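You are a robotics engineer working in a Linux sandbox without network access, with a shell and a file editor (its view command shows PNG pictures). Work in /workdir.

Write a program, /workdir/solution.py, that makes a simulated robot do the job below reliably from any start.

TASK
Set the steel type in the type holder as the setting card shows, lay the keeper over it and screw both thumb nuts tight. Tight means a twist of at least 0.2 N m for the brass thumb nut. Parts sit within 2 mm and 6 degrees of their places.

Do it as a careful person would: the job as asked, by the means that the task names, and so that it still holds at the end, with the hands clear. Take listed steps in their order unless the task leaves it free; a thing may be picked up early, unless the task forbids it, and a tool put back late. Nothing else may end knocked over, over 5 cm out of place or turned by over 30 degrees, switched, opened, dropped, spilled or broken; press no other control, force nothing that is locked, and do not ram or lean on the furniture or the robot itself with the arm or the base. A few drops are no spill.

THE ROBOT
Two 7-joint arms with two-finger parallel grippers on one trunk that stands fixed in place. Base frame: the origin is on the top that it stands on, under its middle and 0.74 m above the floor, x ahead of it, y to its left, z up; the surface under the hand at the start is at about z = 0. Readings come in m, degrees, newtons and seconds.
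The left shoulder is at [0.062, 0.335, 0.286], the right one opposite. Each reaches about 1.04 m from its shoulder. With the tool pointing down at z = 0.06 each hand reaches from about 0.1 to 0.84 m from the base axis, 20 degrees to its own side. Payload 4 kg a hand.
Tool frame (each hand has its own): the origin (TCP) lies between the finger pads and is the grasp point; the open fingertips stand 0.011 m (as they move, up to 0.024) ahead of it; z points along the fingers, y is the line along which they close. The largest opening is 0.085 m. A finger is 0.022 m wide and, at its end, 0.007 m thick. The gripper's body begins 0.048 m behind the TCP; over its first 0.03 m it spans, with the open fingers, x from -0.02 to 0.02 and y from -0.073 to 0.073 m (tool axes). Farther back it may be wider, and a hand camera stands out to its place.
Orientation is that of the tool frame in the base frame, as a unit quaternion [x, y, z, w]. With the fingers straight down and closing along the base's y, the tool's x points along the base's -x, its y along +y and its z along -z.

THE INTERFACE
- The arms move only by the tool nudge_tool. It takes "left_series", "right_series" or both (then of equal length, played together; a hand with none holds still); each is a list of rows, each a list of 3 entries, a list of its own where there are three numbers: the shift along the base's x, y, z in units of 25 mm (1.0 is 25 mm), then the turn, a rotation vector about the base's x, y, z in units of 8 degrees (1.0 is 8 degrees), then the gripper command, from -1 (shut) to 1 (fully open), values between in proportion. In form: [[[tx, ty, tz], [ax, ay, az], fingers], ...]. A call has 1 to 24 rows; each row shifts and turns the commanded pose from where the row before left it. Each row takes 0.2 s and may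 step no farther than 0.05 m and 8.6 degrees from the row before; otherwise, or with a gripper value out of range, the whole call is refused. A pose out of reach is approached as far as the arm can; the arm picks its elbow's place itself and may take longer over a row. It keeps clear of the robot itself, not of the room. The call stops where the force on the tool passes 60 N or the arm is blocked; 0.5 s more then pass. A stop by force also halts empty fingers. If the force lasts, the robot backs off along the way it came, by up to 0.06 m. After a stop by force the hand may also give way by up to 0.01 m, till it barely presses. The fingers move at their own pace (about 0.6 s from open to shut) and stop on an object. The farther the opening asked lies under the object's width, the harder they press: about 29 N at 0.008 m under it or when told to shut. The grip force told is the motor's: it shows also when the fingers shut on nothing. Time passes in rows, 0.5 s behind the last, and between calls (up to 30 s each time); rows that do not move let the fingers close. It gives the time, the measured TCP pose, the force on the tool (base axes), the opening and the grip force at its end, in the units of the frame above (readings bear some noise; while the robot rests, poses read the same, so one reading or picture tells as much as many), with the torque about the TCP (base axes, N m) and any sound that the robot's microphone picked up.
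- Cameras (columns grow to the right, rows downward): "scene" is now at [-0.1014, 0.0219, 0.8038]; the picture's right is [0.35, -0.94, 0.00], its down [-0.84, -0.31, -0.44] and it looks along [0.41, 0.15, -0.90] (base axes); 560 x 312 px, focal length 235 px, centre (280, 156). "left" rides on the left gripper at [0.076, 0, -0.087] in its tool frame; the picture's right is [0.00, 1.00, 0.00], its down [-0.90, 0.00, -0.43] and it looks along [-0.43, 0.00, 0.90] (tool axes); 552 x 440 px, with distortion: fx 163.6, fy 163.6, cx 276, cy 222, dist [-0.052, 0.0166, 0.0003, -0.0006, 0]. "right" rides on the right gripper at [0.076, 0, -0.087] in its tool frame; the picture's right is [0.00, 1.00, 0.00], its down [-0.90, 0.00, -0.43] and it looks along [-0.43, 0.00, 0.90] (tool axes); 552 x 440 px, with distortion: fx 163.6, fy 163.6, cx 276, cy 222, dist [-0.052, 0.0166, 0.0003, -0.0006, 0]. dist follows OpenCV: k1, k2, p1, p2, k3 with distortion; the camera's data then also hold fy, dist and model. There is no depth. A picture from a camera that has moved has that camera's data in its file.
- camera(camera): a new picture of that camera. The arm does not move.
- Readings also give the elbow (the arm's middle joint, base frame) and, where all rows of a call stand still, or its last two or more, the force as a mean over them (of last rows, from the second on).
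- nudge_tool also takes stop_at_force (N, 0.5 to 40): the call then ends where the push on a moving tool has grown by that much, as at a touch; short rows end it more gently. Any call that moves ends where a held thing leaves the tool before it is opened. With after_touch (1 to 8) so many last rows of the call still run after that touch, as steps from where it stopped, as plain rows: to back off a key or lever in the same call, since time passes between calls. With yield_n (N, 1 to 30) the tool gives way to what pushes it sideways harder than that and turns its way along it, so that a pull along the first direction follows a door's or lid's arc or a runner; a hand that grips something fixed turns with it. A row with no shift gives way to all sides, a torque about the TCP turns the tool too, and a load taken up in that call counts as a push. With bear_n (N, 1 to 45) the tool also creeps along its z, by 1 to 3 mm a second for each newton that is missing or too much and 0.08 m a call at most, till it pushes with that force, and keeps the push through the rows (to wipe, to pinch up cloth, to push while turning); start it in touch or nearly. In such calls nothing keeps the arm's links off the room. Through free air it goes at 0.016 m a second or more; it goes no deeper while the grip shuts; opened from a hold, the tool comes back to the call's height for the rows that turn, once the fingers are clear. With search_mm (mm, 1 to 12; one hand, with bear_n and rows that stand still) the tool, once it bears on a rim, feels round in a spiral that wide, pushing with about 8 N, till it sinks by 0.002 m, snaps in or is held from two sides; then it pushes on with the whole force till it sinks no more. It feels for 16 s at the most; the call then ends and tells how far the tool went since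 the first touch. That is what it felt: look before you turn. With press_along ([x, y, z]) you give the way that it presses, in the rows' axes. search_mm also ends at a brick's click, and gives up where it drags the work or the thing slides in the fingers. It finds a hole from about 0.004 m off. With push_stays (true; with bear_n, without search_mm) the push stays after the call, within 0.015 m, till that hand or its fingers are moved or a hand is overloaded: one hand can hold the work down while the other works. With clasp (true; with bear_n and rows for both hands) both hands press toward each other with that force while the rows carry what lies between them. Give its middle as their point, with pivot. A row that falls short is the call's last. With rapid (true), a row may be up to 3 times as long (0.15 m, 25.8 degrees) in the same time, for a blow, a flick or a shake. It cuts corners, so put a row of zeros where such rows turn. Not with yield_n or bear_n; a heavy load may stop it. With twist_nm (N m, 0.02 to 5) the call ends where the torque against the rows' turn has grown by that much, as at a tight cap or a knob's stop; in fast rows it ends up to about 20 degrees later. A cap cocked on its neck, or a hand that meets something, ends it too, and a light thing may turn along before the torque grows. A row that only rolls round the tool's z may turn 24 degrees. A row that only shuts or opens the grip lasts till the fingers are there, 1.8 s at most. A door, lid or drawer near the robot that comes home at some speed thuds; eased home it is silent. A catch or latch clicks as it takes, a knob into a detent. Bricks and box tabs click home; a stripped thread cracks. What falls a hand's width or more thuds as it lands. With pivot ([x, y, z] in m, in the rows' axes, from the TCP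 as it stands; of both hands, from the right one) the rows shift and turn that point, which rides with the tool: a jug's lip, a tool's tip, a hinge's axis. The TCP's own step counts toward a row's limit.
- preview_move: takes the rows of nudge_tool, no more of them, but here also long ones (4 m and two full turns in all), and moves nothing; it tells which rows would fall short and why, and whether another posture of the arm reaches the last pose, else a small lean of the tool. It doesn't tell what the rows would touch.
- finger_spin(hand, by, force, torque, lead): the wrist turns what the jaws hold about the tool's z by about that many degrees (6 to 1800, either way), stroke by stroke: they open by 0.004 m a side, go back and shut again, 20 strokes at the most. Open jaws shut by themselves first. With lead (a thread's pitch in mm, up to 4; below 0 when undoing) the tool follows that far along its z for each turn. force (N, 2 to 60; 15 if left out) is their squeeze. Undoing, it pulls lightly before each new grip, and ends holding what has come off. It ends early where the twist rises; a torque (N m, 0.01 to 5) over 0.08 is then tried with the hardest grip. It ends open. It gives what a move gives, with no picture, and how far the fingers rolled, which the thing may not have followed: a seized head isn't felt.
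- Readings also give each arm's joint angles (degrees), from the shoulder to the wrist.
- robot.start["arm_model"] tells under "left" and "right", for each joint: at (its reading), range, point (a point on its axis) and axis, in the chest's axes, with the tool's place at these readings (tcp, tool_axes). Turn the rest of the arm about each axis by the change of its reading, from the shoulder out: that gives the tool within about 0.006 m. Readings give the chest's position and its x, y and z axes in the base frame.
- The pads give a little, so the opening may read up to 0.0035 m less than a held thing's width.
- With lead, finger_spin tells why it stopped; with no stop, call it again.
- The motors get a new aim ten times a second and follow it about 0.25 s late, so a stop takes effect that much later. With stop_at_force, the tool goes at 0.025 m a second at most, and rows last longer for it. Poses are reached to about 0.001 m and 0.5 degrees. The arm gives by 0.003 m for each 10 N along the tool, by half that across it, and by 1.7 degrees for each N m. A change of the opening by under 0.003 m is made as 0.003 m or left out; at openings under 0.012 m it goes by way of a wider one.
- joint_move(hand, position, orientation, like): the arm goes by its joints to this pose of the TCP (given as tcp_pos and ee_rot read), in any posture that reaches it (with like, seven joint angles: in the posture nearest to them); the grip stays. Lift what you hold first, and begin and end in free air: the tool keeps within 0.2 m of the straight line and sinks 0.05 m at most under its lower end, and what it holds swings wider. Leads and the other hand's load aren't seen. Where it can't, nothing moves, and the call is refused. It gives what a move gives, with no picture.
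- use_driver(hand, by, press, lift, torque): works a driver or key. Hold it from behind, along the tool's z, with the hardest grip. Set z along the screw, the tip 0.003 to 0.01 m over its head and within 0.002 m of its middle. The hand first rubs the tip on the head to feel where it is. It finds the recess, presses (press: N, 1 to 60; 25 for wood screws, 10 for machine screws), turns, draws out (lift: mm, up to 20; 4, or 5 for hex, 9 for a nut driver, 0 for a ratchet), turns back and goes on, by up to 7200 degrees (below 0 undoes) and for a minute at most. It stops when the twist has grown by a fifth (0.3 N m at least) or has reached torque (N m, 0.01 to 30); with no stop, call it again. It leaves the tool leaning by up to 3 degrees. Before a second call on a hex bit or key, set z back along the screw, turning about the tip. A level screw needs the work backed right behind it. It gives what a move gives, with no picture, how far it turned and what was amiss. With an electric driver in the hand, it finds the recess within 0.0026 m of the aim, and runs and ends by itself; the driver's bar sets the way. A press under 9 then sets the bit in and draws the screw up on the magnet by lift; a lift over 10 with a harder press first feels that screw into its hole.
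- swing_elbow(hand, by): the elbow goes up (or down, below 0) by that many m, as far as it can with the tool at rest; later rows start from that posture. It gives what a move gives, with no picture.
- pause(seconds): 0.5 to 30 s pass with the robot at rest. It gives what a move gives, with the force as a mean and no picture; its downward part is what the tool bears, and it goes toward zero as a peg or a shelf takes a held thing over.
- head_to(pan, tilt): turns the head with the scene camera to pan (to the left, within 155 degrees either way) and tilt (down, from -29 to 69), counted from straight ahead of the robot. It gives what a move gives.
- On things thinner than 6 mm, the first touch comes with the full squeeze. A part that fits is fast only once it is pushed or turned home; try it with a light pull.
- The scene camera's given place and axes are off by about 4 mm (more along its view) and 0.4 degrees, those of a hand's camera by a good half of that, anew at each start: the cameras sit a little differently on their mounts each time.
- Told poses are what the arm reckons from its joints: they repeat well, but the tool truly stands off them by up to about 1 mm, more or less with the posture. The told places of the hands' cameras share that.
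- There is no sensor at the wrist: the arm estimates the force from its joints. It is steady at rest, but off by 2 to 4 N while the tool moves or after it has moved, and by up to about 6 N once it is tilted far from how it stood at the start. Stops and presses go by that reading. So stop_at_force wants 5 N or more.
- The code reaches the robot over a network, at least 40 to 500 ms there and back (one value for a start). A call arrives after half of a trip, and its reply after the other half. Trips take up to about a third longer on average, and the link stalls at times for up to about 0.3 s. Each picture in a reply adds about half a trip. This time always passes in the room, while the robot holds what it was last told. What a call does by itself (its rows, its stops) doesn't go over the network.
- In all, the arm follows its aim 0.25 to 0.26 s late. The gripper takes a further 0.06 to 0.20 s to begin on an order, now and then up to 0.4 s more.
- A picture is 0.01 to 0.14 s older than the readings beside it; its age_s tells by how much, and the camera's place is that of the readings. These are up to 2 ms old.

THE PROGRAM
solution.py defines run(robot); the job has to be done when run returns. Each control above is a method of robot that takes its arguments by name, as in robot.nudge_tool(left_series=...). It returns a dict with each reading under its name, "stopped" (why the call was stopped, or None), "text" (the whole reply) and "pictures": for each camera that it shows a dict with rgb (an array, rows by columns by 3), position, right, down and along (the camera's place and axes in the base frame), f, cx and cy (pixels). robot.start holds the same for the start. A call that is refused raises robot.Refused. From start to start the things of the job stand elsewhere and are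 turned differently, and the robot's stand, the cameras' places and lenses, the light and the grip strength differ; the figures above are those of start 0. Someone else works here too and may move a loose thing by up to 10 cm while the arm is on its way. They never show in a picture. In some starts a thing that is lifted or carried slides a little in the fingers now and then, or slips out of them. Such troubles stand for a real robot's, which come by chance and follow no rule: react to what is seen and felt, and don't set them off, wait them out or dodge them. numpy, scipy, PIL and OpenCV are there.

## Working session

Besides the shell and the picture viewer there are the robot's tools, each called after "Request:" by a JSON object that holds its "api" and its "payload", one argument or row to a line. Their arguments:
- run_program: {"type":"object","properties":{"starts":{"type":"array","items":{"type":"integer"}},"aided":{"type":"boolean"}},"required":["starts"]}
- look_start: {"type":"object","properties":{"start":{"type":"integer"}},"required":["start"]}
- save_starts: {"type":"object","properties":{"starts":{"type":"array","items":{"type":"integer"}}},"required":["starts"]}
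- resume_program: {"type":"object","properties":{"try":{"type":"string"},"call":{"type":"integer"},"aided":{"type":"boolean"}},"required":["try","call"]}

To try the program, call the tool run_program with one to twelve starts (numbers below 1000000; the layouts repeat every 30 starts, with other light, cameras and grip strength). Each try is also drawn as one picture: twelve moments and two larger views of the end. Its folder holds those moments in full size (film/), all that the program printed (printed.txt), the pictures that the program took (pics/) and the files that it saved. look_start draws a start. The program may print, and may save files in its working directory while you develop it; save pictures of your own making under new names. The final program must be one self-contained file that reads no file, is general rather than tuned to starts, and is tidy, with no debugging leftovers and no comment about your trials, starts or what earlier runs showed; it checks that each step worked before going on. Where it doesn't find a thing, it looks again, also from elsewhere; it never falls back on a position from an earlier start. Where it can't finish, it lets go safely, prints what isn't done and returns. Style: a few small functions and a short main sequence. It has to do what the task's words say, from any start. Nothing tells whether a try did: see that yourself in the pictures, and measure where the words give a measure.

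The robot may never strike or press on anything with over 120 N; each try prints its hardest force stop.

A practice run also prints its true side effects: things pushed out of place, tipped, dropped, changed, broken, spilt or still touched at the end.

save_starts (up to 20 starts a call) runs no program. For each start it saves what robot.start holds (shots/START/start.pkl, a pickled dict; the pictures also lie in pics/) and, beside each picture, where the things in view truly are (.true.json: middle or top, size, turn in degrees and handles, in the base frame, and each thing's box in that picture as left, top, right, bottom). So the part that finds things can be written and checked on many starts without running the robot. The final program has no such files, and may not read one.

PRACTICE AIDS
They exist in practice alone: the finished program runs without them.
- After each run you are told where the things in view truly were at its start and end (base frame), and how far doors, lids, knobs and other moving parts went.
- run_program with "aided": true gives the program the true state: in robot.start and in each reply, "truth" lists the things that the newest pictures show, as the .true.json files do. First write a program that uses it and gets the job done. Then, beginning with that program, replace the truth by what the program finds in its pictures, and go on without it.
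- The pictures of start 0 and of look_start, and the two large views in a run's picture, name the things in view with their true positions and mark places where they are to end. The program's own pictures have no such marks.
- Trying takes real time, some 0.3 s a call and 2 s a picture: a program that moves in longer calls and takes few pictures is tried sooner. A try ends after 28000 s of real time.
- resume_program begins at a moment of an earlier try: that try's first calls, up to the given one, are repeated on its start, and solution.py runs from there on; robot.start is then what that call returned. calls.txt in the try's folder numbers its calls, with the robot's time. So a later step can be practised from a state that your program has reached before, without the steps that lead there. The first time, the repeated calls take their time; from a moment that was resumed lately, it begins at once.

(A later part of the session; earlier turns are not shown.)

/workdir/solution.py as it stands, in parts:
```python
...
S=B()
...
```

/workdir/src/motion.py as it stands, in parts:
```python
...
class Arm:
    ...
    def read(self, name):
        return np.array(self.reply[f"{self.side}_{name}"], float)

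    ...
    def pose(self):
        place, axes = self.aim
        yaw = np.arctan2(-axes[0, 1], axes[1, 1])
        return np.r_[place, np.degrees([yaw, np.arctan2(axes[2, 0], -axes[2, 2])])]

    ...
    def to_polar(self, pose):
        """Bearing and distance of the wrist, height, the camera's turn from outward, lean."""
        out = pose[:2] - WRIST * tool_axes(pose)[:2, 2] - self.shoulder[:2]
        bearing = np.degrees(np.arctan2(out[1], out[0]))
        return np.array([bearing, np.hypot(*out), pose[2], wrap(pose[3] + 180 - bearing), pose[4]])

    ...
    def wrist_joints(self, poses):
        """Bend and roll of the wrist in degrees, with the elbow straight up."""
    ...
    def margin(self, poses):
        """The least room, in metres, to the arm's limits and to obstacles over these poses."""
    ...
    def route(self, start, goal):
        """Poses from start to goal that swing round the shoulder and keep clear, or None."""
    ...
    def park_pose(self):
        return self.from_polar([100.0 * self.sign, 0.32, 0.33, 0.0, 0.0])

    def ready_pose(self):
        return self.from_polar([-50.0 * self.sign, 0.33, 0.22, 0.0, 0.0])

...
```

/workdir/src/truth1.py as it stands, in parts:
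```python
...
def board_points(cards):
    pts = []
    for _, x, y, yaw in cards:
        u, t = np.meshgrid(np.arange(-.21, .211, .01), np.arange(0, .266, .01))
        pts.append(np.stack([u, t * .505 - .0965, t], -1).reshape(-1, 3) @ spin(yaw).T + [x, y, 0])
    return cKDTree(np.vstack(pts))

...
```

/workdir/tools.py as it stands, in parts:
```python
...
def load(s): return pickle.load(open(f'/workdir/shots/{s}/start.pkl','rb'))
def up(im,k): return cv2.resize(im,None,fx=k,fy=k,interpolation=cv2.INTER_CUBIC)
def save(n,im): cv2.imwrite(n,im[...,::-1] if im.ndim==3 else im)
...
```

```bash
cd /workdir && cat src/truth1.py && cat tools.py && cat kin.py
```

```text
import pickle, time
np.set_printoptions(precision=4, suppress=True, linewidth=200)
T0 = time.time()
def log(arm, tag):
    r = arm.reply
    print(f"[{r['clock']:.0f}s {time.time()-T0:.0f}] {tag} {arm.side[0]} {arm.pose} err {np.round((arm.read('tcp_pos')-arm.aim[0])*1000,1)} F {arm.read('ft_force')} w {arm.read('width')} q {np.round(arm.read('joint angles')).astype(int)} {(r['stopped'] or '')[:60]}")
SHOTS = []
def shot(arm, tag, **info):
    r = arm.picture()
    SHOTS.append(dict(tag=tag, side=arm.side, pic=r['pictures'][arm.side], tcp=arm.read('tcp_pos'), rot=arm.read('ee_rot'), width=float(arm.read('width')), q=arm.read('joint angles'), truth=r.get('truth'), **info))
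    return r.get('truth', [])
def near(truth, p, key):
    c = [t for t in truth if key in t['name']]
    if not c: return None
    t = min(c, key=lambda t: np.linalg.norm(np.array(t['centre']) - p))
    return t['name'], np.round((np.array(t['centre']) - p) * 1000, 1), t['yaw'], t['tilt']

def type_grip(top, yaw, turn, lean):
    depth, opening = (0.017, 0.017) if turn % 180 == 0 else (0.008, 0.012)
    pose = np.r_[top, yaw + turn, lean]
    axes = tool_axes(pose)
    side = -np.sign(lean)
    flat = spin(yaw + turn)[:, 0] * -1
    corner = top - depth * UP + flat * side * 0.007 if lean else top - depth * UP
    pose[:3] = corner - axes[:, 2] * tip_ahead(opening) - axes[:, 0] * side * 0.011
    return pose

def options(arms, top, yaw, seat, seat_yaw):
    out = []
    for arm in arms:
        for turn in (0, 90, 180, 270):
            for lean in range(-36, 37, 4):
                a, b = type_grip(top, yaw, turn, lean), type_grip(seat, seat_yaw, turn, lean)
                ps = np.array([a, raised(a, .055), b, raised(b, .05)])
                m = arm.margin(ps)
                if m > 0:
                    roll = abs(arm.wrist_joints(ps)[1]).max()
                    out.append((abs(lean) + 18 * (turn % 180 > 0) + 400 * max(0, .012 - m) + .15 * max(0, roll - 100), arm, turn, lean, m))
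    return sorted(out, key=lambda o: o[0])

def board_points(cards):
    pts = []
    for _, x, y, yaw in cards:
        u, t = np.meshgrid(np.arange(-.21, .211, .01), np.arange(0, .266, .01))
        pts.append(np.stack([u, t * .505 - .0965, t], -1).reshape(-1, 3) @ spin(yaw).T + [x, y, 0])
    return cKDTree(np.vstack(pts))

def run(robot):
    try: main(robot)
    finally: pickle.dump(SHOTS, open('shots.pkl', 'wb'))

def main(robot):
    L = min(LAYOUTS.values(), key=lambda l: np.abs(np.array(l['start']) - np.r_[robot.start['left_tcp_pos'], robot.start['right_tcp_pos']]).sum())
    arms = [Arm(robot, s) for s in ('left', 'right')]
    for arm in arms:
        arm.rise_to(.34, .04); arm.boards = board_points(L['cards']); log(arm, 'up'); print(arm.to_polar(arm.pose), arm.wrist_joints(arm.pose[None]).T)
    for arm in arms:
        arm.travel(arm.park_pose()); log(arm, 'park'); arm.elbow_up(); log(arm, 'elbow'); shot(arm, 'park')
    for arm in arms:
        arm.travel(np.array([.33, .13 * arm.sign, .33, 0, 0])); log(arm, 'survey'); shot(arm, 'survey')
        for yaw in (0, 20, -20, 40, -40):
            c = [c for c in L['cards'] if 'card' in c[0]][0]
            centre = spin(c[3]) @ [0, -.04, .11] + [c[1], c[2], 0]
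            pose = np.r_[0, 0, 0, c[3] + 90 + yaw, -30]
            pose[4] = -30
            ax = tool_axes(pose)
            pose[:3] = centre - .28 * (spin(pose[3]) @ [.707, 0, -.707]) - ax @ [.076, 0, -.087]
            if arm.margin(pose) > 0 and arm.route(arm.pose, pose) is not None:
                arm.travel(pose); log(arm, 'card'); shot(arm, 'card'); break
        arm.travel(arm.park_pose())
    hx, hy = L['holder']
    TY = {}
    for b, names in (('A', {'2': (-32, 30), 'P': (32, 30), '7a': (-48, -30), '-': (16, -30), 'K': (48, -30)}), ('B', {'7b': (-32, 30), '4': (32, 30), '3': (-16, -30), '5': (16, -30), 'L': (48, -30)})):
        x, y, yaw = L[b]
        for n, (u, v) in names.items(): TY[n] = (spin(yaw) @ [u / 1000, v / 1000, .044] + [x, y, 0], yaw)
    line = ['K', '7a', '3', '5', '2', '-', '7b', '4', 'L', 'P']
    jobs = []
    for i, n in enumerate(line):
        seat = np.array([hx, hy + .072 - .016 * i, .046])
        o = options(arms, *TY[n], seat, -90)
        print(n, [(round(c), a.side[0], t, l, round(m * 1000)) for c, a, t, l, m in o[:4]])
        jobs.append((o[0][1].side, n, seat, o))
    jobs.sort(key=lambda j: j[0])
    busy = None
    for _, n, seat, opts in jobs:
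        top, yaw = TY[n]
        for cost, arm, turn, lean, m in opts[:8]:
            if arm is not busy:
                if busy: busy.rise_to(.1); busy.travel(busy.park_pose())
                busy = arm; arm.opening = FULL_OPENING; arm.travel(arm.ready_pose()); arm.elbow_up(); log(arm, 'ready'); shot(arm, 'ready')
            a, b = type_grip(top, yaw, turn, lean), type_grip(seat, -90, turn, lean)
            arm.opening = .032 if turn % 180 == 0 else .021
            w1, w2 = arm.route(arm.pose, raised(a, .055)), arm.route(raised(a, .055), raised(b, .05))
            if w1 is None or w2 is None: print('  no route', n, turn, lean); continue
            if arm.in_reach(np.vstack([w1[::3], [raised(a, .055), a, raised(a, .055)], w2[::3], [raised(b, .05), b]])): break
            print('  preview says no', n, arm.side, turn, lean, m)
        print('==', n, arm.side, turn, lean)
        info = dict(name=n, turn=turn, lean=lean, top=top, yaw=yaw, seat=seat)
        arm.go(w1); arm.go(raised(a, .03), .0125); shot(arm, 'look', **info)
        arm.feel(a, .005); log(arm, 'down')
        w = arm.set_opening(0); off = top - arm.read('tcp_pos') - .019 * UP
        arm.rise_to(a[2] + .055); t = shot(arm, 'lifted', **info); print('   w', w, 'lifted', near(t, arm.read('tcp_pos') + off, ' type'))
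        arm.go(w2); t = shot(arm, 'above', **info); off2 = spin(-90 - yaw) @ off; print('   above', near(t, arm.read('tcp_pos') + off2, ' type'), arm.read('width'))
        b[:3] = seat - .019 * UP - off2
        arm.go(raised(b, .017), .011); shot(arm, 'hover', **info)
        ok = arm.feel(raised(b, .0085)); log(arm, f'in {ok}')
        arm.set_opening(.027 if turn % 180 == 0 else .021); arm.rise_to(b[2] + .05)
        t = shot(arm, 'placed', **info); print('   placed', near(t, seat - .019 * UP, ' type'))
        arm.elbow_up()
    busy.opening = FULL_OPENING; busy.travel(np.array([hx + .06, hy - .1 * busy.sign * np.sign(hy) * 0, .12, 0, 0]) if False else busy.ready_pose()); shot(busy, 'end')
import cv2, numpy as np, pickle, json
def load(s): return pickle.load(open(f'/workdir/shots/{s}/start.pkl','rb'))
def up(im,k): return cv2.resize(im,None,fx=k,fy=k,interpolation=cv2.INTER_CUBIC)
def save(n,im): cv2.imwrite(n,im[...,::-1] if im.ndim==3 else im)
def rd(n): return cv2.imread(n)[...,::-1].copy()
def sheet(files,out,k=1.5,cols=2,crop=None,flip=True):
    ims=[]
    for f in files:
        im=rd(f) if isinstance(f,str) else f
        if crop: im=im[crop[1]:crop[3],crop[0]:crop[2]]
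        if flip: im=im[::-1,::-1]
        im=up(np.ascontiguousarray(im),k)
        if isinstance(f,str): cv2.putText(im,f.split('/')[-1][:-4],(5,16),0,.5,(255,255,0),1)
        ims.append(im)
    while len(ims)%cols: ims.append(np.zeros_like(ims[0]))
    save(out,np.vstack([np.hstack(ims[i:i+cols]) for i in range(0,len(ims),cols)]))
def pic(path):
    c=json.load(open(path[:-4]+'.json')); c={k:(np.array(v) if isinstance(v,list) else v) for k,v in c.items()}; c['rgb']=rd(path); return c
def project(c,P):
    d=np.asarray(P,float)-c['position']; z=d@c['along']; x=d@c['right']/z; y=d@c['down']/z
    k1,k2,p1,p2,k3=c.get('dist',np.zeros(5)); r=x*x+y*y; s=1+r*(k1+r*(k2+r*k3))
    return np.stack([c['f']*(x*s+2*p1*x*y+p2*(r+2*x*x))+c['cx'],c.get('fy',c['f'])*(y*s+p1*(r+2*y*y)+2*p2*x*y)+c['cy']],-1)
def ortho(c,cx,cy,z,w,h,res=.0002,yaw=0):
    u,v=np.meshgrid((np.arange(int(w/res))+.5)*res-w/2,(np.arange(int(h/res))+.5)*res-h/2)
    a=np.radians(yaw); X=-v;Y=-u
    P=np.stack([cx+X*np.cos(a)-Y*np.sin(a),cy+X*np.sin(a)+Y*np.cos(a),z+0*u],-1)
    m=project(c,P).astype(np.float32)
    im=cv2.remap(c['rgb'],m[...,0],m[...,1],cv2.INTER_CUBIC)
    return im
def grid(im,res,step=.01):
    im=im.copy();h,w=im.shape[:2]
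    for i in range(-40,41):
        x=int(round(w/2+i*step/res));y=int(round(h/2+i*step/res))
        if 0<=x<w: im[::6,x]=(255,0,0) if i else (255,255,0)
        if 0<=y<h: im[y,::6]=(255,0,0) if i else (255,255,0)
    return im
import numpy as np
from scipy.spatial.transform import Rotation as Rot
from tools import *
def fk(m,q):
    R=np.eye(3);t=np.zeros(3);pts=[];axs=[]
    for a,p,q0,qi in zip(m['axis'],m['point'],m['at'],q):
        a=np.array(a);a=a/np.linalg.norm(a);p=np.array(p)
        pts.append(R@p+t);axs.append(R@a)
        Ri=Rot.from_rotvec(a*np.radians(qi-q0)).as_matrix()
        t=t+R@(p-Ri@p);R=R@Ri
    return R@np.array(m['tcp'])+t,R@np.array(m['tool_axes']).T,np.array(pts),np.array(axs)
if __name__=='__main__':
    np.set_printoptions(precision=4,suppress=True)
    for s in (0,1,9):
        d=load(s)
        for h in('left','right'):
            p,R,pts,axs=fk(d['arm_model'][h],np.zeros(7))
            print(s,h,p,d['chest position']);
            if s==0: print(R);print(np.hstack([pts,axs]))
    J=np.array([[load(s)[h+'_joint angles'] for h in('left','right')] for s in range(30)])
    for s in range(30): print(s,J[s,0],J[s,1],load(s)['chest position'])
```

View /workdir/start0/pics/000_scene.png

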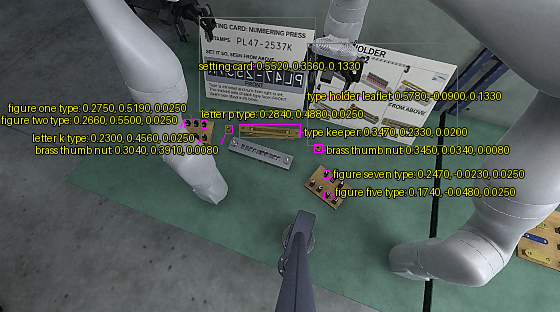

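```bash
cd /workdir && python3 -c "
import pickle,numpy as np
np.set_printoptions(precision=3,suppress=True,linewidth=250)
L=pickle.load(open('layouts.pkl','rb'))
for s,l in L.items():
    r=lambda v:tuple(round(float(x),3) for x in v)
    print(s,'H',r(l['holder']),'A',r(l['A']),'B',r(l['B']),'K',r(l['keeper']),'N',[r(n) for n in l['nuts']],[(c[0][:8],)+r(c[1:]) for c in l['cards']])
"; ls runs/007_start0; cat start0/pics/000_right.json; cat shots/0/pics/*right.true.json | head -60
```

```text
0 H (0.245, 0.23) A (0.246, 0.51, -74.0) B (0.208, -0.043, -110.0) K (0.347, 0.233, -76.0) N [(0.304, 0.391), (0.345, 0.034)] [('setting ', 0.552, 0.366, -80.0), ('type hol', 0.578, -0.09, -89.0)]
1 H (0.245, -0.17) A (0.248, 0.05, -91.0) B (0.238, -0.388, -102.0) K (0.375, -0.177, -112.0) N [(0.374, 0.056), (0.338, -0.343)] [('setting ', 0.567, -0.058, -94.0), ('type hol', 0.536, -0.543, -78.0)]
2 H (0.245, 0.13) A (0.224, 0.404, -113.0) B (0.223, -0.111, -104.0) K (0.341, 0.125, -95.0) N [(0.361, 0.332), (0.359, -0.089)] [('setting ', 0.523, 0.308, -90.0)]
3 H (0.195, -0.22) A (0.149, 0.069, -86.0) B (0.223, -0.509, -88.0) K (0.279, -0.194, -79.0) N [(0.284, -0.019), (0.321, -0.351)] [('type hol', 0.49, -0.573, -98.0), ('setting ', 0.508, -0.058, -101.0)]
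4 H (0.245, 0.13) A (0.239, 0.422, -69.0) B (0.174, -0.107, -105.0) K (0.386, 0.159, -87.0) N [(0.305, 0.305), (0.379, -0.081)] []
5 H (0.245, 0.13) A (0.247, 0.364, -74.0) B (0.201, -0.159, -126.0) K (0.343, 0.113, -108.0) N [(0.352, 0.297), (0.341, -0.048)] []
6 H (0.195, 0.13) A (0.194, 0.372, -113.0) B (0.109, -0.122, -86.0) K (0.324, 0.15, -111.0) N [(0.321, 0.334), (0.372, -0.009)] [('setting ', 0.518, 0.302, -93.0)]
7 H (0.245, 0.13) A (0.225, 0.418, -87.0) B (0.213, -0.128, -73.0) K (0.359, 0.116, -80.0) N [(0.303, 0.291), (0.322, -0.093)] [('type hol', 0.514, -0.093, -90.0), ('setting ', 0.526, 0.346, -89.0)]
8 H (0.245, 0.13) A (0.217, 0.423, -124.0) B (0.155, -0.109, -85.0) K (0.344, 0.131, -88.0) N [(0.35, 0.332), (0.394, -0.032)] [('setting ', 0.511, 0.346, -95.0)]
9 H (0.195, 0.13) A (0.192, 0.373, -115.0) B (0.187, -0.165, -77.0) K (0.282, 0.11, -88.0) N [(0.315, 0.349), (0.298, -0.099)] [('type hol', 0.512, -0.198, -87.0)]
10 H (0.245, 0.13) A (0.236, 0.425, -80.0) B (0.237, -0.138, -109.0) K (0.338, 0.142, -99.0) N [(0.363, 0.311), (0.422, -0.002)] [('setting ', 0.516, 0.36, -93.0), ('type hol', 0.582, -0.105, -84.0)]
11 H (0.245, 0.23) A (0.231, 0.519, -106.0) B (0.21, -0.029, -108.0) K (0.328, 0.216, -80.0) N [(0.289, 0.388), (0.325, 0.03)] [('setting ', 0.527, 0.351, -92.0), ('type hol', 0.527, -0.122, -96.0)]
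12 H (0.245, 0.13) A (0.228, 0.397, -55.0) B (0.191, -0.129, -73.0) K (0.395, 0.151, -103.0) N [(0.305, 0.199), (0.289, -0.115)] [('setting ', 0.592, 0.328, -89.0)]
13 H (0.245, -0.17) A (0.282, 0.114, -89.0) B (0.271, -0.408, -92.0) K (0.364, -0.19, -113.0) N [(0.334, -0.031), (0.363, -0.377)] [('type hol', 0.508, -0.555, -86.0), ('setting ', 0.56, -0.035, -90.0)]
14 H (0.245, 0.13) A (0.26, 0.384, -118.0) B (0.168, -0.12, -70.0) K (0.39, 0.155, -111.0) N [(0.39, 0.341), (0.363, -0.06)] [('setting ', 0.578, 0.329, -86.0)]
15 H (0.195, 0.13) A (0.204, 0.358, -104.0) B (0.15, -0.153, -81.0) K (0.276, 0.125, -86.0) N [(0.325, 0.357), (0.334, -0.082)] [('setting ', 0.486, 0.325, -86.0), ('type hol', 0.528, -0.124, -86.0)]
16 H (0.245, 0.13) A (0.264, 0.425, -60.0) B (0.168, -0.118, -115.0) K (0.342, 0.117, -103.0) N [(0.332, 0.279), (0.319, -0.073)] [('type hol', 0.537, -0.097, -82.0), ('setting ', 0.509, 0.352, -90.0)]
17 H (0.245, 0.13) A (0.25, 0.36, -76.0) B (0.197, -0.144, -103.0) K (0.342, 0.126, -102.0) N [(0.413, 0.332), (0.33, -0.055)] [('setting ', 0.568, 0.324, -84.0), ('type hol', 0.54, -0.203, -81.0)]
18 H (0.245, 0.23) A (0.202, 0.465, -96.0) B (0.229, -0.042, -92.0) K (0.365, 0.208, -100.0) N [(0.373, 0.453), (0.278, 0.068)] [('setting ', 0.527, 0.345, -90.0)]
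19 H (0.245, 0.13) A (0.256, 0.388, -102.0) B (0.157, -0.116, -126.0) K (0.353, 0.117, -91.0) N [(0.382, 0.316), (0.348, -0.054)] []
20 H (0.295, 0.18) A (0.228, 0.417, -69.0) B (0.226, -0.098, -73.0) K (0.401, 0.176, -90.0) N [(0.358, 0.381), (0.356, -0.059)] []
21 H (0.245, 0.23) A (0.164, 0.514, -79.0) B (0.215, -0.038, -63.0) K (0.349, 0.202, -107.0) N [(0.296, 0.456), (0.449, 0.119)] [('type hol', 0.527, -0.159, -95.0)]
22 H (0.245, -0.17) A (0.191, 0.052, -60.0) B (0.251, -0.442, -56.0) K (0.379, -0.172, -108.0) N [(0.38, 0.035), (0.413, -0.348)] [('setting ', 0.588, -0.014, -94.0), ('type hol', 0.565, -0.497, -93.0)]
23 H (0.245, 0.13) A (0.258, 0.403, -92.0) B (0.131, -0.047, -94.0) K (0.333, 0.121, -99.0) N [(0.363, 0.327), (0.251, -0.058)] [('setting ', 0.514, 0.327, -96.0)]
24 H (0.195, 0.13) A (0.208, 0.417, -120.0) B (0.223, -0.161, -102.0) K (0.305, 0.146, -86.0) N [(0.309, 0.302), (0.322, -0.051)] [('setting ', 0.494, 0.256, -100.0)]
25 H (0.295, 0.18) A (0.227, 0.435, -88.0) B (0.221, -0.09, -62.0) K (0.397, 0.207, -90.0) N [(0.316, 0.439), (0.386, 0.003)] [('setting ', 0.561, 0.383, -92.0)]
26 H (0.195, 0.13) A (0.194, 0.391, -77.0) B (0.173, -0.102, -62.0) K (0.262, 0.176, -90.0) N [(0.302, 0.347), (0.35, -0.066)] [('setting ', 0.496, 0.373, -75.0)]
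27 H (0.245, 0.13) A (0.204, 0.352, -100.0) B (0.137, -0.025, -77.0) K (0.323, 0.137, -90.0) N [(0.347, 0.317), (0.244, -0.131)] [('setting ', 0.525, 0.295, -95.0)]
28 H (0.295, 0.18) A (0.221, 0.396, -76.0) B (0.207, -0.061, -71.0) K (0.395, 0.171, -91.0) N [(0.35, 0.401), (0.327, -0.005)] [('setting ', 0.601, 0.319, -80.0)]
29 H (0.295, 0.18) A (0.195, 0.424, -109.0) B (0.212, -0.057, -129.0) K (0.4, 0.208, -90.0) N [(0.382, 0.377), (0.416, -0.02)] [('type hol', 0.555, -0.07, -91.0)]
calls.txt
film
film.png
pics
printed.txt
solution.py
{"position": [0.2963, 0.0587, 0.4104], "right": [0.0012, 1.0, 0.0023], "down": [0.9031, -0.002, 0.4295], "along": [0.4295, 0.0015, -0.9031], "f": 163.6, "cx": 276.0, "cy": 222.0, "fy": 163.6, "dist": [-0.052, 0.0166, 0.0003, -0.0006, 0], "model": "radial", "age_s": 0.023}{"time_s": 0.0, "things": [{"name": "figure seven type", "centre": [0.204, 0.548, 0.025], "size": [0.012, 0.017, 0.038], "yaw": -74.0, "tilt": 0, "foot_top_z": [0.006, 0.044], "box": [521, 79, 561, 98]}, {"name": "dash type", "centre": [0.221, 0.487, 0.025], "size": [0.012, 0.017, 0.038], "yaw": -74.0, "tilt": 0, "foot_top_z": [0.006, 0.044], "box": [479, 98, 508, 113]}, {"name": "letter k type", "centre": [0.23, 0.456, 0.025], "size": [0.012, 0.017, 0.038], "yaw": -74.0, "tilt": 0, "foot_top_z": [0.006, 0.044], "box": [460, 105, 486, 119]}, {"name": "figure two type", "centre": [0.266, 0.55, 0.025], "size": [0.012, 0.017, 0.038], "yaw": -74.0, "tilt": 0, "foot_top_z": [0.006, 0.044], "box": [497, 124, 526, 137]}, {"name": "letter p type", "centre": [0.284, 0.488, 0.025], "size": [0.012, 0.017, 0.038], "yaw": -74.0, "tilt": 0, "foot_top_z": [0.006, 0.044], "box": [462, 136, 486, 147]}, {"name": "figure three type", "centre": [0.185, -0.018, 0.025], "size": [0.012, 0.017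, 0.038], "yaw": -110.0, "tilt": 0, "foot_top_z": [0.006, 0.044], "box": [230, 74, 241, 91]}, {"name": "figure five type", "centre": [0.174, -0.048, 0.025], "size": [0.012, 0.017, 0.038], "yaw": -110.0, "tilt": 0, "foot_top_z": [0.006, 0.044], "box": [212, 67, 225, 85]}, {"name": "letter l type", "centre": [0.163, -0.078, 0.025], "size": [0.012, 0.017, 0.038], "yaw": -110.0, "tilt": 0, "foot_top_z": [0.006, 0.044], "box": [194, 59, 209, 79]}, {"name": "figure seven type", "centre": [0.247, -0.023, 0.025], "size": [0.012, 0.017, 0.038], "yaw": -110.0, "tilt": 0, "foot_top_z": [0.006, 0.044], "box": [230, 114, 242, 126]}, {"name": "figure four type", "centre": [0.225, -0.083, 0.025], "size": [0.012, 0.017, 0.038], "yaw": -110.0, "tilt": 0, "foot_top_z": [0.006, 0.044], "box": [198, 101, 212, 116]}, {"name": "type keeper", "centre": [0.347, 0.233, 0.02], "size": [0.24, 0.034, 0.005], "yaw": -76.0, "tilt": 0, "foot_top_z": [0.018, 0.023], "box": [299, 149, 404, 190]}, {"name": "brass thumb nut", "centre": [0.304, 0.391, 0.008], "size": [0.027, 0.027, 0.016], "yaw": -78.0, "tilt": 0, "foot_top_z": [0.0, 0.016], "box": [412, 144, 428, 158]}, {"name": "brass thumb nut", "centre": [0.345, 0.034, 0.008], "size": [0.027, 0.027, 0.016], "yaw": -97.0, "tilt": 0, "foot_top_z": [0.0, 0.016], "box": [259, 162, 271, 175]}, {"name": "setting card", "centre": [0.552, 0.366, 0.133], "size": [0.42, 0.193, 0.265], "yaw": -80.0, "tilt": 0, "foot_top_z": [0.0, 0.265], "box": [305, 198, 576, 371]}, {"name": "figure one type", "centre": [0.275, 0.519, 0.025], "size": [0.012, 0.017, 0.038], "yaw": -74.0, "tilt": 0, "foot_top_z": [0.006, 0.044], "box": [480, 130, 505, 142]}, {"name": "type holder leaflet", "centre": [0.578, -0.09, 0.133], "size": [0.42, 0.193, 0.265], "yaw": -89.0, "tilt": 0, "foot_top_z":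 [0.0, 0.265], "box": [95, 219, 310, 362]}]}
```

```bash
cd /workdir && sed -i 's/pose\[4\] = -30/pose[4] = 30/' src/truth1.py && cat > build_truth.sh <<'EOF'
#!/bin/bash
cd /workdir
python3 - "$@" <<'PY'
import pickle, sys, numpy as np
L=pickle.load(open('layouts.pkl','rb'))
def clean(v):
    if isinstance(v,dict): return {k:clean(x) for k,x in v.items()}
    if isinstance(v,(list,tuple,np.ndarray)): return [clean(x) for x in v]
    if isinstance(v,(np.floating,float)): return round(float(v),4)
    return v
open('solution.py','w').write(open('src/motion.py').read()+'\nLAYOUTS = '+repr(clean(L))+'\n'+''.join(open(f).read() for f in sys.argv[1:]))
PY
EOF
chmod +x build_truth.sh && ./build_truth.sh src/truth1.py && python3 - <<'EOF'
import sys; sys.path.insert(0,'/workdir')
import solution as S, numpy as np
from tools import load
class R: pass
for s in (0,1,3,15):
    r=R(); r.start=load(s)
    L=S.LAYOUTS[s]
    for side in ('left','right'):
        a=S.Arm(r,side); a.boards=S.board_points(L['cards'])
        print(s,side,a.pose,a.to_polar(a.pose),a.wrist_joints(a.pose[None]).T,a.read('joint angles'),a.margin(a.pose), a.margin(a.park_pose()), a.margin(a.ready_pose()),a.park_pose(),a.ready_pose())
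        w=a.route(a.pose,a.park_pose()); print(None if w is None else len(w))
EOF
```

```text
0 left [ 0.4062  0.4782  0.3367 -0.      0.    ] [ 23.1746   0.3766   0.3367 156.8254   0.    ] [[ 79.938  156.8254]] [  19.1   11.4   52.4   92.3   -9.1   80.8 -145.7] 0.001174617385543769 0.03427151923588991 0.050892219913404625 [  0.0044   0.6451   0.33   -80.       0.    ] [   0.2721    0.0772    0.22   -230.        0.    ]
23
0 right [ 0.3718  0.0585  0.3239 -0.0001  0.1146] [ 51.1949   0.4985   0.3239 128.805    0.1146] [[ 84.608  128.8135]] [ 52.3  26.    2.1  69.5  -1.   84.5 129.7] 0.027392027323779985 0.034271519235889926 0.050892219913404625 [   0.0044   -0.6451    0.33   -280.        0.    ] [   0.2721   -0.0772    0.22   -130.        0.    ]
38
1 left [ 0.5405 -0.0556  0.2828 -0.      0.    ] [ -38.747     0.6161    0.2828 -141.253     0.    ] [[  92.4903 -141.253 ]] [ 31.9  47.3 -20.5  41.3  14.9  93.2 134.7] 0.016746952265850865 0.03427151923588991 0.050892219913404625 [  0.0044   0.6451   0.33   -80.       0.    ] [   0.2721    0.0772    0.22   -230.        0.    ]
36
1 right [ 0.4177 -0.4674  0.3144 -0.1146  0.1146] [ -20.9799    0.3838    0.3144 -159.1347    0.1146] [[  76.2647 -159.1448]] [  25.7   15.4   60.8   94.6  -13.7   78.2 -143. ] -0.0011447520472538315 0.034271519235889926 0.050892219913404625 [   0.0044   -0.6451    0.33   -280.        0.    ] [   0.2721   -0.0772    0.22   -130.        0.    ]
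23
3 left [ 0.4511 -0.0893  0.268  -0.      0.    ] [ -46.993     0.5734    0.268  -133.007     0.    ] [[  83.0611 -133.007 ]] [ 51.9  38.4  10.8  58.9  -6.7  83.3 137.4] 0.02499295323562754 0.03427151923588991 0.050892219913404625 [  0.0044   0.6451   0.33   -80.       0.    ] [   0.2721    0.0772    0.22   -230.        0.    ]
39
3 right [ 0.4702 -0.6245  0.2449 -0.1146  0.    ] [ -35.6762    0.505     0.2449 -144.4384    0.    ] [[  71.8258 -144.4384]] [ -20.7   30.3   24.9   79.6  -12.9   73.  -133.6] 0.001579024767444346 0.034271519235889926 0.050892219913404625 [   0.0044   -0.6451    0.33   -280.        0.    ] [   0.2721   -0.0772    0.22   -130.        0.    ]
21
15 left [ 0.4672  0.4901  0.2533 -0.1145 -0.1145] [ 21.4932   0.437    0.2533 158.3923  -0.1145] [[ 67.8959 158.3752]] [   0.7   21.6   31.6   92.6  -11.9   69.1 -146.6] -0.00037521468573518745 0.03427151923588991 0.050892219913404625 [  0.0044   0.6451   0.33   -80.       0.    ] [   0.2721    0.0772    0.22   -230.        0.    ]
23
15 right [0.3754 0.0072 0.2694 0.0001 0.1146] [ 46.8572   0.4621   0.2694 133.1429   0.1146] [[ 72.4949 133.1693]] [ 46.6  22.8  -0.2  84.8   0.1  72.6 133.2] 0.024830655131714053 0.034271519235889926 0.050892219913404625 [   0.0044   -0.6451    0.33   -280.        0.    ] [   0.2721   -0.0772    0.22   -130.        0.    ]
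37
```

Request:
{"api": "run_program", "payload": {
  "starts": [0],
  "aided": true
}}

```text
start 0: the program ran to its end; ended at 297 s after 195 calls; force stops 0; side effects: none; picture: runs/008_start0/film.png
truly, at the start (base frame, m): figure seven type middle [0.204, 0.548, 0.025], turned -74.0 degrees; dash type middle [0.221, 0.487, 0.025], turned -74.0 degrees; letter k type middle [0.23, 0.456, 0.025], turned -74.0 degrees; figure two type middle [0.266, 0.55, 0.025], turned -74.0 degrees; letter p type middle [0.284, 0.488, 0.025], turned -74.0 degrees; figure three type middle [0.185, -0.018, 0.025], turned -110.0 degrees; figure five type middle [0.174, -0.048, 0.025], turned -110.0 degrees; letter l type middle [0.163, -0.078, 0.025], turned -110.0 degrees; figure seven type middle [0.247, -0.023, 0.025], turned -110.0 degrees; figure four type middle [0.225, -0.083, 0.025], turned -110.0 degrees; type keeper middle [0.347, 0.233, 0.02], turned -76.0 degrees; brass thumb nut middle [0.304, 0.391, 0.008], turned -78.0 degrees; brass thumb nut middle [0.345, 0.034, 0.008], turned -97.0 degrees; setting card middle [0.552, 0.366, 0.133], turned -80.0 degrees; figure one type middle [0.275, 0.519, 0.025], turned -74.0 degrees; type holder leaflet middle [0.578, -0.09, 0.133], turned -89.0 degrees
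truly, at the end (base frame, m): figure seven type middle [0.245, 0.286, 0.027], turned -90.0 degrees; dash type middle [0.245, 0.222, 0.027], turned -90.0 degrees; figure two type middle [0.253, 0.238, 0.032], turned -91.0 degrees; letter p type middle [0.253, 0.158, 0.031], turned -90.0 degrees; figure three type middle [0.245, 0.27, 0.027], turned -90.0 degrees; figure five type middle [0.245, 0.254, 0.027], turned -90.0 degrees; letter l type middle [0.245, 0.174, 0.027], turned -90.0 degrees; figure seven type middle [0.245, 0.206, 0.027], turned -90.0 degrees; figure four type middle [0.245, 0.19, 0.027], turned -90.0 degrees; type keeper middle [0.347, 0.233, 0.02], turned -76.0 degrees; brass thumb nut middle [0.304, 0.391, 0.008], turned -78.0 degrees; brass thumb nut middle [0.345, 0.034, 0.008], turned -97.0 degrees; letter f type middle [0.236, -0.053, 0.025], turned -110.0 degrees; type block middle [0.208, -0.043, 0.008], turned -110.0 degrees; letter r type middle [0.196, 0.012, 0.025], turned -110.0 degrees; type holder leaflet middle [0.578, -0.09, 0.133], turned -89.0 degrees
 23   9] 
   w 0.0167 lifted ('figure three type', array([-0.1,  0.1, -0.6]), -110.0, 0)
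   above ('figure three type', array([-0.1, -0.5, -0.2]), -90.0, 0) 0.0167
[214s 155] in True r [  0.2446   0.2703   0.061  -90.      -0.    ] err [ 0.   0.7 -0.2] F [0.2 0.1 0.4] w 0.0167 q [74 56  2 62 -2 62 19] 
   placed ('figure three type', array([0., 0., 0.]), -90.0, 0)
== 5 right 0 0
[223s 162] down r [   0.1741   -0.0475    0.0498 -110.       -0.    ] err [0.3 0.5 0.2] F [0.7 0.2 1.2] w 0.032 q [ 71  28   5 132  -7  19  10] 
   w 0.0167 lifted ('figure five type', array([-0.3, -0.8, -0.3]), -110.0, 0)
   above ('figure five type', array([ 0.3, -1. ,  0.5]), -90.0, 0) 0.0167
[233s 171] in True r [  0.2451   0.2547   0.0608 -90.      -0.    ] err [-0.3  0.6  0.2] F [-0.3  0.2  1.3] w 0.0167 q [74 54  3 66 -3 59 20] 
   placed ('figure five type', array([0., 0., 0.]), -90.0, 0)
== 7b right 0 0
[241s 177] down r [   0.2469   -0.0229    0.0498 -110.       -0.    ] err [-0.2  0.5  0.4] F [0.6 0.4 1.2] w 0.032 q [ 62  32   5 122  -7  26  19] 
   w 0.0167 lifted ('figure seven type', array([-0.9, -0. ,  0.2]), -110.0, 0)
   above ('figure seven type', array([-0.7, -0.8,  0.5]), -90.0, 0) 0.0167
[252s 186] in True r [  0.2446   0.2065   0.0609 -90.      -0.    ] err [0.1 0.5 1. ] F [-0.2 -0.7  0.4] w 0.0167 q [72 49  1 79 -2 52 21] 
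   placed ('figure seven type', array([0., 0., 0.]), -90.0, 0)
== 4 right 0 0
[262s 193] down r [   0.225    -0.083     0.0498 -110.       -0.    ] err [-0.7  0.7 -0.4] F [ 0.6 -0.3  0.6] w 0.032 q [ 59  28   4 134  -7  18  22] 
   w 0.0167 lifted ('figure four type', array([-0.4, -0.4,  0. ]), -110.0, 0)
   above ('figure four type', array([-0.8, -0.5,  0.5]), -90.0, 0) 0.0167
[271s 202] in True r [  0.2443   0.1909   0.0602 -90.      -0.    ] err [ 0.3  0.3 -0.2] F [2.6 0.5 0.9] w 0.0167 q [72 47  2 82 -2 50 21] 
   placed ('figure four type', array([0., 0., 0.]), -90.0, 0)
== L right 0 0
[281s 208] down r [   0.1632   -0.0775    0.0498 -110.       -0.    ] err [-0.4  0.2 -0.3] F [-1.   0.5  1. ] w 0.032 q [ 70  26   4 138  -7  15  10] 
   w 0.0167 lifted ('letter l type', array([-0.4, -0.2, -0.7]), -110.0, 0)
   above ('letter l type', array([-0. , -1.1, -0.1]), -90.0, 0) 0.0167
[292s 218] in False r [  0.2445   0.1741   0.0646 -90.      -0.    ] err [-0.1  0.5  0. ] F [ 1.2 -0.8  2. ] w 0.0167 q [71 45  3 86 -2 48 22] stopped in row 5 (right hand): the force on the tool changed
   placed ('letter l type', array([0., 0., 0.]), -90.0, 0)
```

```bash
cd /workdir && cat runs/008_start0/printed.txt | cut -c1-260 | head -70; ls runs/008_start0
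```

```text
[1s 0] up l [ 0.4062  0.4782  0.34   -0.     -0.    ] err [-0.1 -0.3  0.4] F [ 0.  -0.3 -0.8] w 0.0853 q [  19   11   52   92   -9   81 -146] 
[ 23.1746   0.3766   0.34   156.8254  -0.    ] [[ 80.532  156.8254]]
[2s 1] up r [ 0.3718  0.0585  0.34   -0.0001  0.1146] err [ 0.  -0.1  0.7] F [-0.4  0.1 -0.6] w 0.0853 q [ 52  26   2  67  -1  87 130] 
[ 51.1949   0.4985   0.34   128.805    0.1146] [[ 87.4521 128.809 ]]
[7s 4] park l [  0.0044   0.6451   0.33   -80.      -0.    ] err [-0.4 -0.6  0.9] F [ 1.1 -0.3 -0.1] w 0.0853 q [-36   0  66 102   0  78   2] 
[8s 4] elbow l [  0.0044   0.6451   0.33   -80.      -0.    ] err [ 0.1 -0.5  0.7] F [ 1.3 -0.2 -0.1] w 0.0853 q [-36   0  66 102   0  78   2] 
[17s 10] park r [ 0.0044 -0.6451  0.33   80.     -0.    ] err [-1.1  0.7 -1.5] F [0.7 0.3 0.5] w 0.0853 q [-14   7  97 103  -8  78  12] 
[18s 10] elbow r [ 0.0044 -0.6451  0.33   80.     -0.    ] err [-0.6  0.5 -1.4] F [0.3 0.4 0.4] w 0.0853 q [-14   7  97 103  -8  78  12] 
[27s 15] survey l [ 0.33  0.13  0.33  0.   -0.  ] err [-0.7 -0.2  0.8] F [ 1.2  0.5 -0.2] w 0.0853 q [ 28   4 -10  98   1  78 143] 
[30s 17] card l [ 0.3997  0.2245  0.1946 50.     30.    ] err [0.2 0.3 0.7] F [-1.6 -1.6  1.1] w 0.0853 q [  5  28   9 101 -26  76 146] 
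[51s 28] survey r [ 0.33 -0.13  0.33  0.   -0.  ] err [-0.8  0.  -1.3] F [0.1 0.  0.1] w 0.0853 q [ 50   4  15  99  -1  78 145] 
K [(23, 'r', 0, 20, 4), (24, 'r', 0, 24, 17), (29, 'r', 0, 28, 11), (30, 'l', 270, -12, 15)]
7a [(30, 'l', 270, -12, 17), (34, 'l', 270, -16, 26), (38, 'l', 270, -20, 32), (42, 'l', 270, -24, 36)]
3 [(0, 'r', 0, 0, 17), (4, 'r', 0, -4, 23), (4, 'r', 0, 4, 11), (8, 'r', 0, -8, 30)]
5 [(0, 'r', 0, 0, 13), (4, 'r', 0, -4, 20), (6, 'r', 0, 4, 7), (8, 'r', 0, -8, 26)]
2 [(16, 'l', 180, -12, 3), (16, 'l', 180, -16, 12), (20, 'l', 180, -20, 15), (24, 'l', 180, -24, 14)]
- [(26, 'l', 270, -8, 15), (30, 'l', 270, -12, 23), (30, 'r', 0, 28, 6), (34, 'l', 270, -16, 28)]
7b [(0, 'r', 0, 0, 20), (4, 'r', 0, -4, 26), (4, 'r', 0, 4, 14), (8, 'r', 0, -8, 32)]
4 [(0, 'r', 0, 0, 13), (4, 'r', 0, -4, 19), (6, 'r', 0, 4, 6), (7, 'l', 180, -4, 6)]
L [(1, 'r', 0, 0, 10), (3, 'l', 180, 0, 4), (4, 'r', 0, -4, 16), (4, 'l', 180, -4, 11)]
P [(3, 'l', 180, 0, 8), (5, 'l', 180, -4, 9), (7, 'l', 0, 0, 8), (9, 'l', 180, -8, 9)]
[71s 40] ready l [  0.2721   0.0772   0.22   130.      -0.    ] err [-0.8 -0.1  0.3] F [-1.  -0.4 -0.9] w 0.0853 q [ 72   9  26 115  -5  57   6] 
== 7a left 270 -12
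[82s 47] down l [   0.2053    0.5487    0.061  -164.      -12.    ] err [-1.2 -0.1 -0.6] F [-0.1 -1.1  1.7] w 0.0211 q [-18  34  43 132 -26  35  64] 
   w 0.0119 lifted ('figure seven type', array([-0.3, -0.3, -0.5]), -74.0, 0)
   above ('figure seven type', array([0. , 0.1, 0.3]), -90.0, 0) 0.0119
[92s 58] in True l [   0.245     0.2862    0.0711 -180.      -12.    ] err [-0.2 -0.2  0.2] F [ 2.4 -1.8  0.3] w 0.0119 q [ 39  25  38 142 -29  34  25] 
   placed ('figure seven type', array([0., 0., 0.]), -90.0, 0)
== 2 left 180 -12
[104s 66] down l [  0.2666   0.5486   0.0516 106.     -12.    ] err [-1.6 -0.4 -1. ] F [ 0.7 -1.9  0.5] w 0.032 q [-21  28  19 138  13  10  98] 
   w 0.0173 lifted ('figure two type', array([-2.1, -0.6,  0.7]), -74.0, 2)
   above ('figure two type', array([-1.8,  0.4,  0.3]), -90.0, 2) 0.0173
[114s 77] in False l [  0.2435   0.2371   0.0675  90.     -12.    ] err [-1.5  0.   0. ] F [ 0.7 -1.  -1.1] w 0.0167 q [ 48  22  10 143  15  23  37] stopped in row 3 (left hand): the force on the tool changed 
   placed ('figure two type', array([8., 0., 5.]), -90.0, 60)
== - left 270 -8
[125s 84] down l [   0.2212    0.4867    0.0605 -164.       -8.    ] err [-2.  -0.4 -0.5] F [ 0.7 -1.3  0.5] w 0.0211 q [-16  26  31 140 -22  26  50] 
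   w 0.0119 lifted ('dash type', array([-0.8,  0.2, -0.6]), -74.0, 1)
   above ('dash type', array([-0.7,  0.2, -0.6]), -90.0, 1) 0.0119
[136s 94] in False l [   0.2431    0.2219    0.0757 -180.       -8.    ] err [-0.3 -0.8  0. ] F [ 2.4 -1.5  1.6] w 0.0119 q [ 42  21  21 141 -22  28  -2] stopped in row 4 (left hand): the force on the tool changed 
   placed ('dash type', array([0., 0., 0.]), -90.0, 0)
== P left 180 0
[147s 101] down l [  0.284    0.488    0.0498 106.       0.    ] err [-1.8 -0.8 -0.4] F [-0.4 -0.6  0.7] w 0.032 q [-30  27   8 138 -13  16 123] 
   w 0.0167 lifted ('letter p type', array([-1.1, -0. , -0.4]), -74.0, 0)
   above ('letter p type', array([-1.1,  0.2,  0.1]), -90.0, 0) 0.0167
[158s 112] in False l [ 0.2435  0.1578  0.0667 90.      0.    ] err [-1.5 -0.3  0. ] F [-1.  -0.9  0.9] w 0.0167 q [ 44  22   1 141  -1  17  48] stopped in row 3 (left hand): the force on the tool changed 
   placed ('letter p type', array([8., 0., 4.]), -90.0, 69)
[178s 124] ready r [   0.2721   -0.0772    0.22   -130.       -0.    ] err [ 0.1  0.  -2.2] F [ 0.6 -1.7  0.5] w 0.0853 q [ 57   9   8 114  -2  56   3] 
== K right 0 20
[186s 129] down r [  0.2319   0.4518   0.0522 -74.      20.    ] err [ 0.4 -0.1 -2.1] F [-1.2  1.8  2. ] w 0.0323 q [72 73 -8 29 -4 61 35] 
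   w 0.0173 lifted ('letter k type', array([0.5, 0.1, 0.3]), -74.0, 2)
   above ('letter k type', array([-0.2,  0.9,  0.9]), -90.0, 2) 0.0173
[196s 139] in False r [  0.2456   0.2979   0.0667 -90.      20.    ] err [-0.5  0.2  0. ] F [-0.8  1.2  2.1] w 0.0173 q [68 49 -4 82 -7 30 26] stopped in row 4 (right hand): the force on the tool changed
   placed ('letter k type', array([0., 0., 0.]), -90.0, 0)
== 3 right 0 0
[205s 146] down r [   0.1851   -0.0174    0.0498 -110.       -0.    ] err [-0.6  0.2  0.3] F [ 0.5 -0.5  1.1] w 0.032 q [ 71  30   4 127  -6  23   9] 
   w 0.0167 lifted ('figure three type', array([-0.1,  0.1, -0.6]), -110.0, 0)
   above ('figure three type', array([-0.1, -0.5, -0.2]), -90.0, 0) 0.0167
[214s 155] in True r [  0.2446   0.2703   0.061  -90.      -0.    ] err [ 0.   0.7 -0.2] F [0.2 0.1 0.4] w 0.0167 q [74 56  2 62 -2 62 19] 
   placed ('figure three type', array([0., 0., 0.]), -90.0, 0)
== 5 right 0 0
[223s 162] down r [   0.1741   -0.0475    0.0498 -110.       -0.    ] err [0.3 0.5 0.2] F [0.7 0.2 1.2] w 0.032 q [ 71  28   5 132  -7  19  10] 
   w 0.0167 lifted ('figure five type', array([-0.3, -0.8, -0.3]), -110.0, 0)
   above ('figure five type', array([ 0.3, -1. ,  0.5]), -90.0, 0) 0.0167
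[233s 171] in True r [  0.2451   0.2547   0.0608 -90.      -0.    ] err [-0.3  0.6  0.2] F [-0.3  0.2  1.3] w 0.0167 q [74 54  3 66 -3 59 20] 
   placed ('figure five type', array([0., 0., 0.]), -90.0, 0)
== 7b right 0 0
[241s 177] down r [   0.2469   -0.0229    0.0498 -110.       -0.    ] err [-0.2  0.5  0.4] F [0.6 0.4 1.2] w 0.032 q [ 62  32   5 122  -7  26  19] 
   w 0.0167 lifted ('figure seven type', array([-0.9, -0. ,  0.2]), -110.0, 0)
   above ('figure seven type', array([-0.7, -0.8,  0.5]), -90.0, 0) 0.0167
[252s 186] in True r [  0.2446   0.2065   0.0609 -90.      -0.    ] err [0.1 0.5 1. ] F [-0.2 -0.7  0.4] w 0.0167 q [72 49  1 79 -2 52 21] 
calls.txt
film
film.png
pics
printed.txt
shots.pkl
solution.py
```

View /workdir/runs/008_start0/film.png

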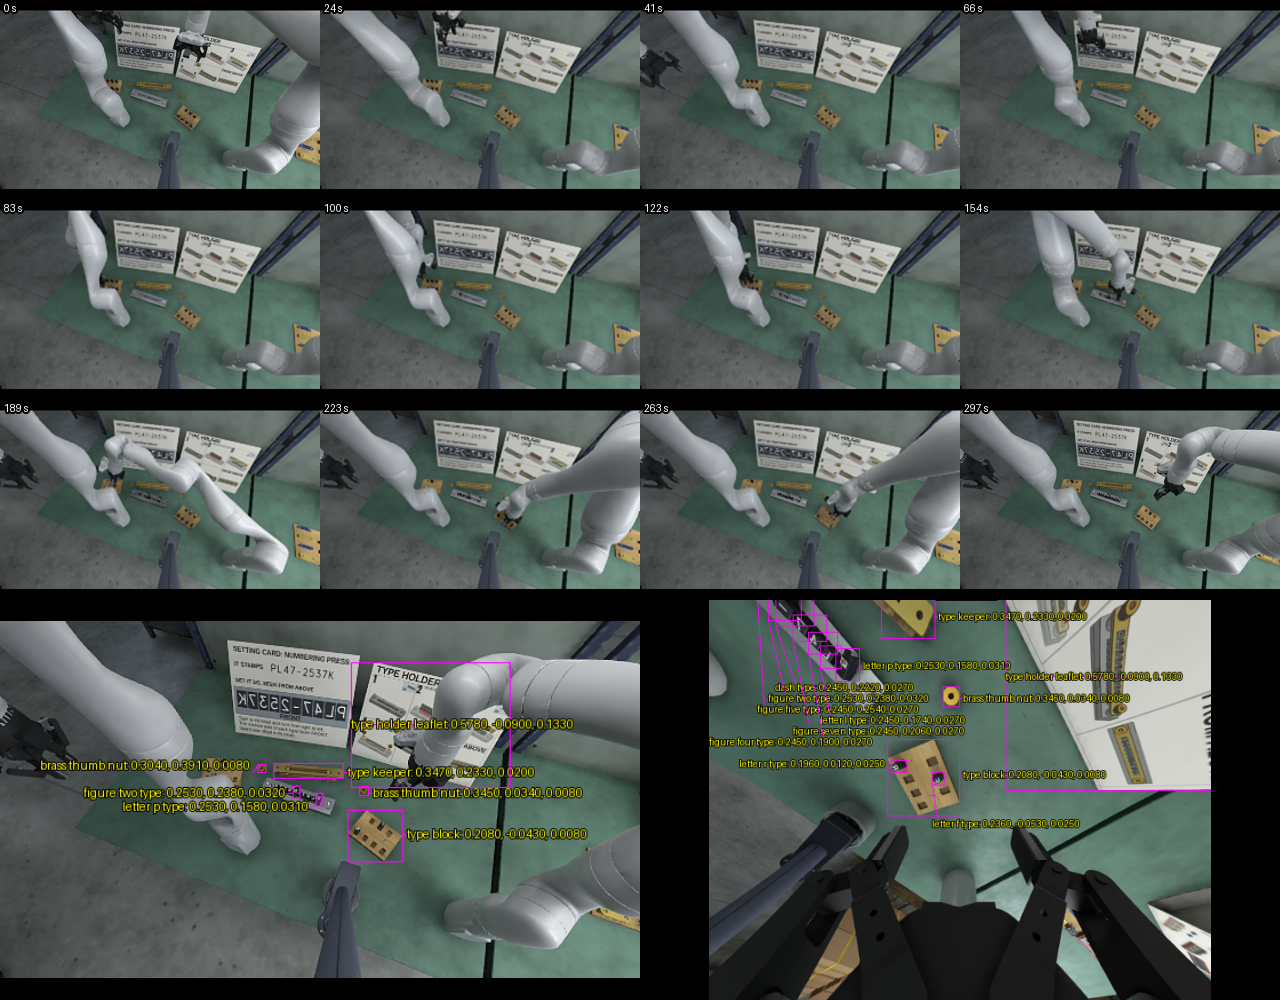

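```bash
cd /workdir && cat > shots.py <<'EOF'
import pickle, glob, cv2, numpy as np
from tools import *
def shots(run):
    return pickle.load(open(glob.glob(f'/workdir/runs/{run:03d}_*/shots.pkl')[0],'rb'))
def show(S,out,crop=(176,120,376,320),k=2.5,cols=4,gamma=0.7):
    ims=[]
    for s in S:
        im=s['pic']['rgb'][crop[1]:crop[3],crop[0]:crop[2]]
        im=(255*(im/255.)**gamma).astype(np.uint8)
        im=up(im,k); cv2.putText(im,f"{s['tag']} {s.get('name','')} {s['side'][0]} {s.get('turn','')} {s.get('lean','')}",(5,16),0,.55,(255,255,0),1); ims.append(im)
    while len(ims)%cols: ims.append(np.zeros_like(ims[0]))
    save(out,np.vstack([np.hstack(ims[i:i+cols]) for i in range(0,len(ims),cols)]))
EOF
python3 - <<'EOF'
import sys; sys.path.insert(0,'/workdir')
from shots import *
S=shots(8)
print([(i,s['tag'],s.get('name')) for i,s in enumerate(S)][:20])
sel=[s for s in S if s.get('name') in ('7a','K','5') and s['tag']!='placed']
show(sel,'/workdir/tmp/a.png',crop=(196,140,356,320),k=2.8)
EOF
```

```text
[(0, 'park', None), (1, 'park', None), (2, 'survey', None), (3, 'card', None), (4, 'survey', None), (5, 'ready', None), (6, 'look', '7a'), (7, 'lifted', '7a'), (8, 'above', '7a'), (9, 'hover', '7a'), (10, 'placed', '7a'), (11, 'look', '2'), (12, 'lifted', '2'), (13, 'above', '2'), (14, 'hover', '2'), (15, 'placed', '2'), (16, 'look', '-'), (17, 'lifted', '-'), (18, 'above', '-'), (19, 'hover', '-')]
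```

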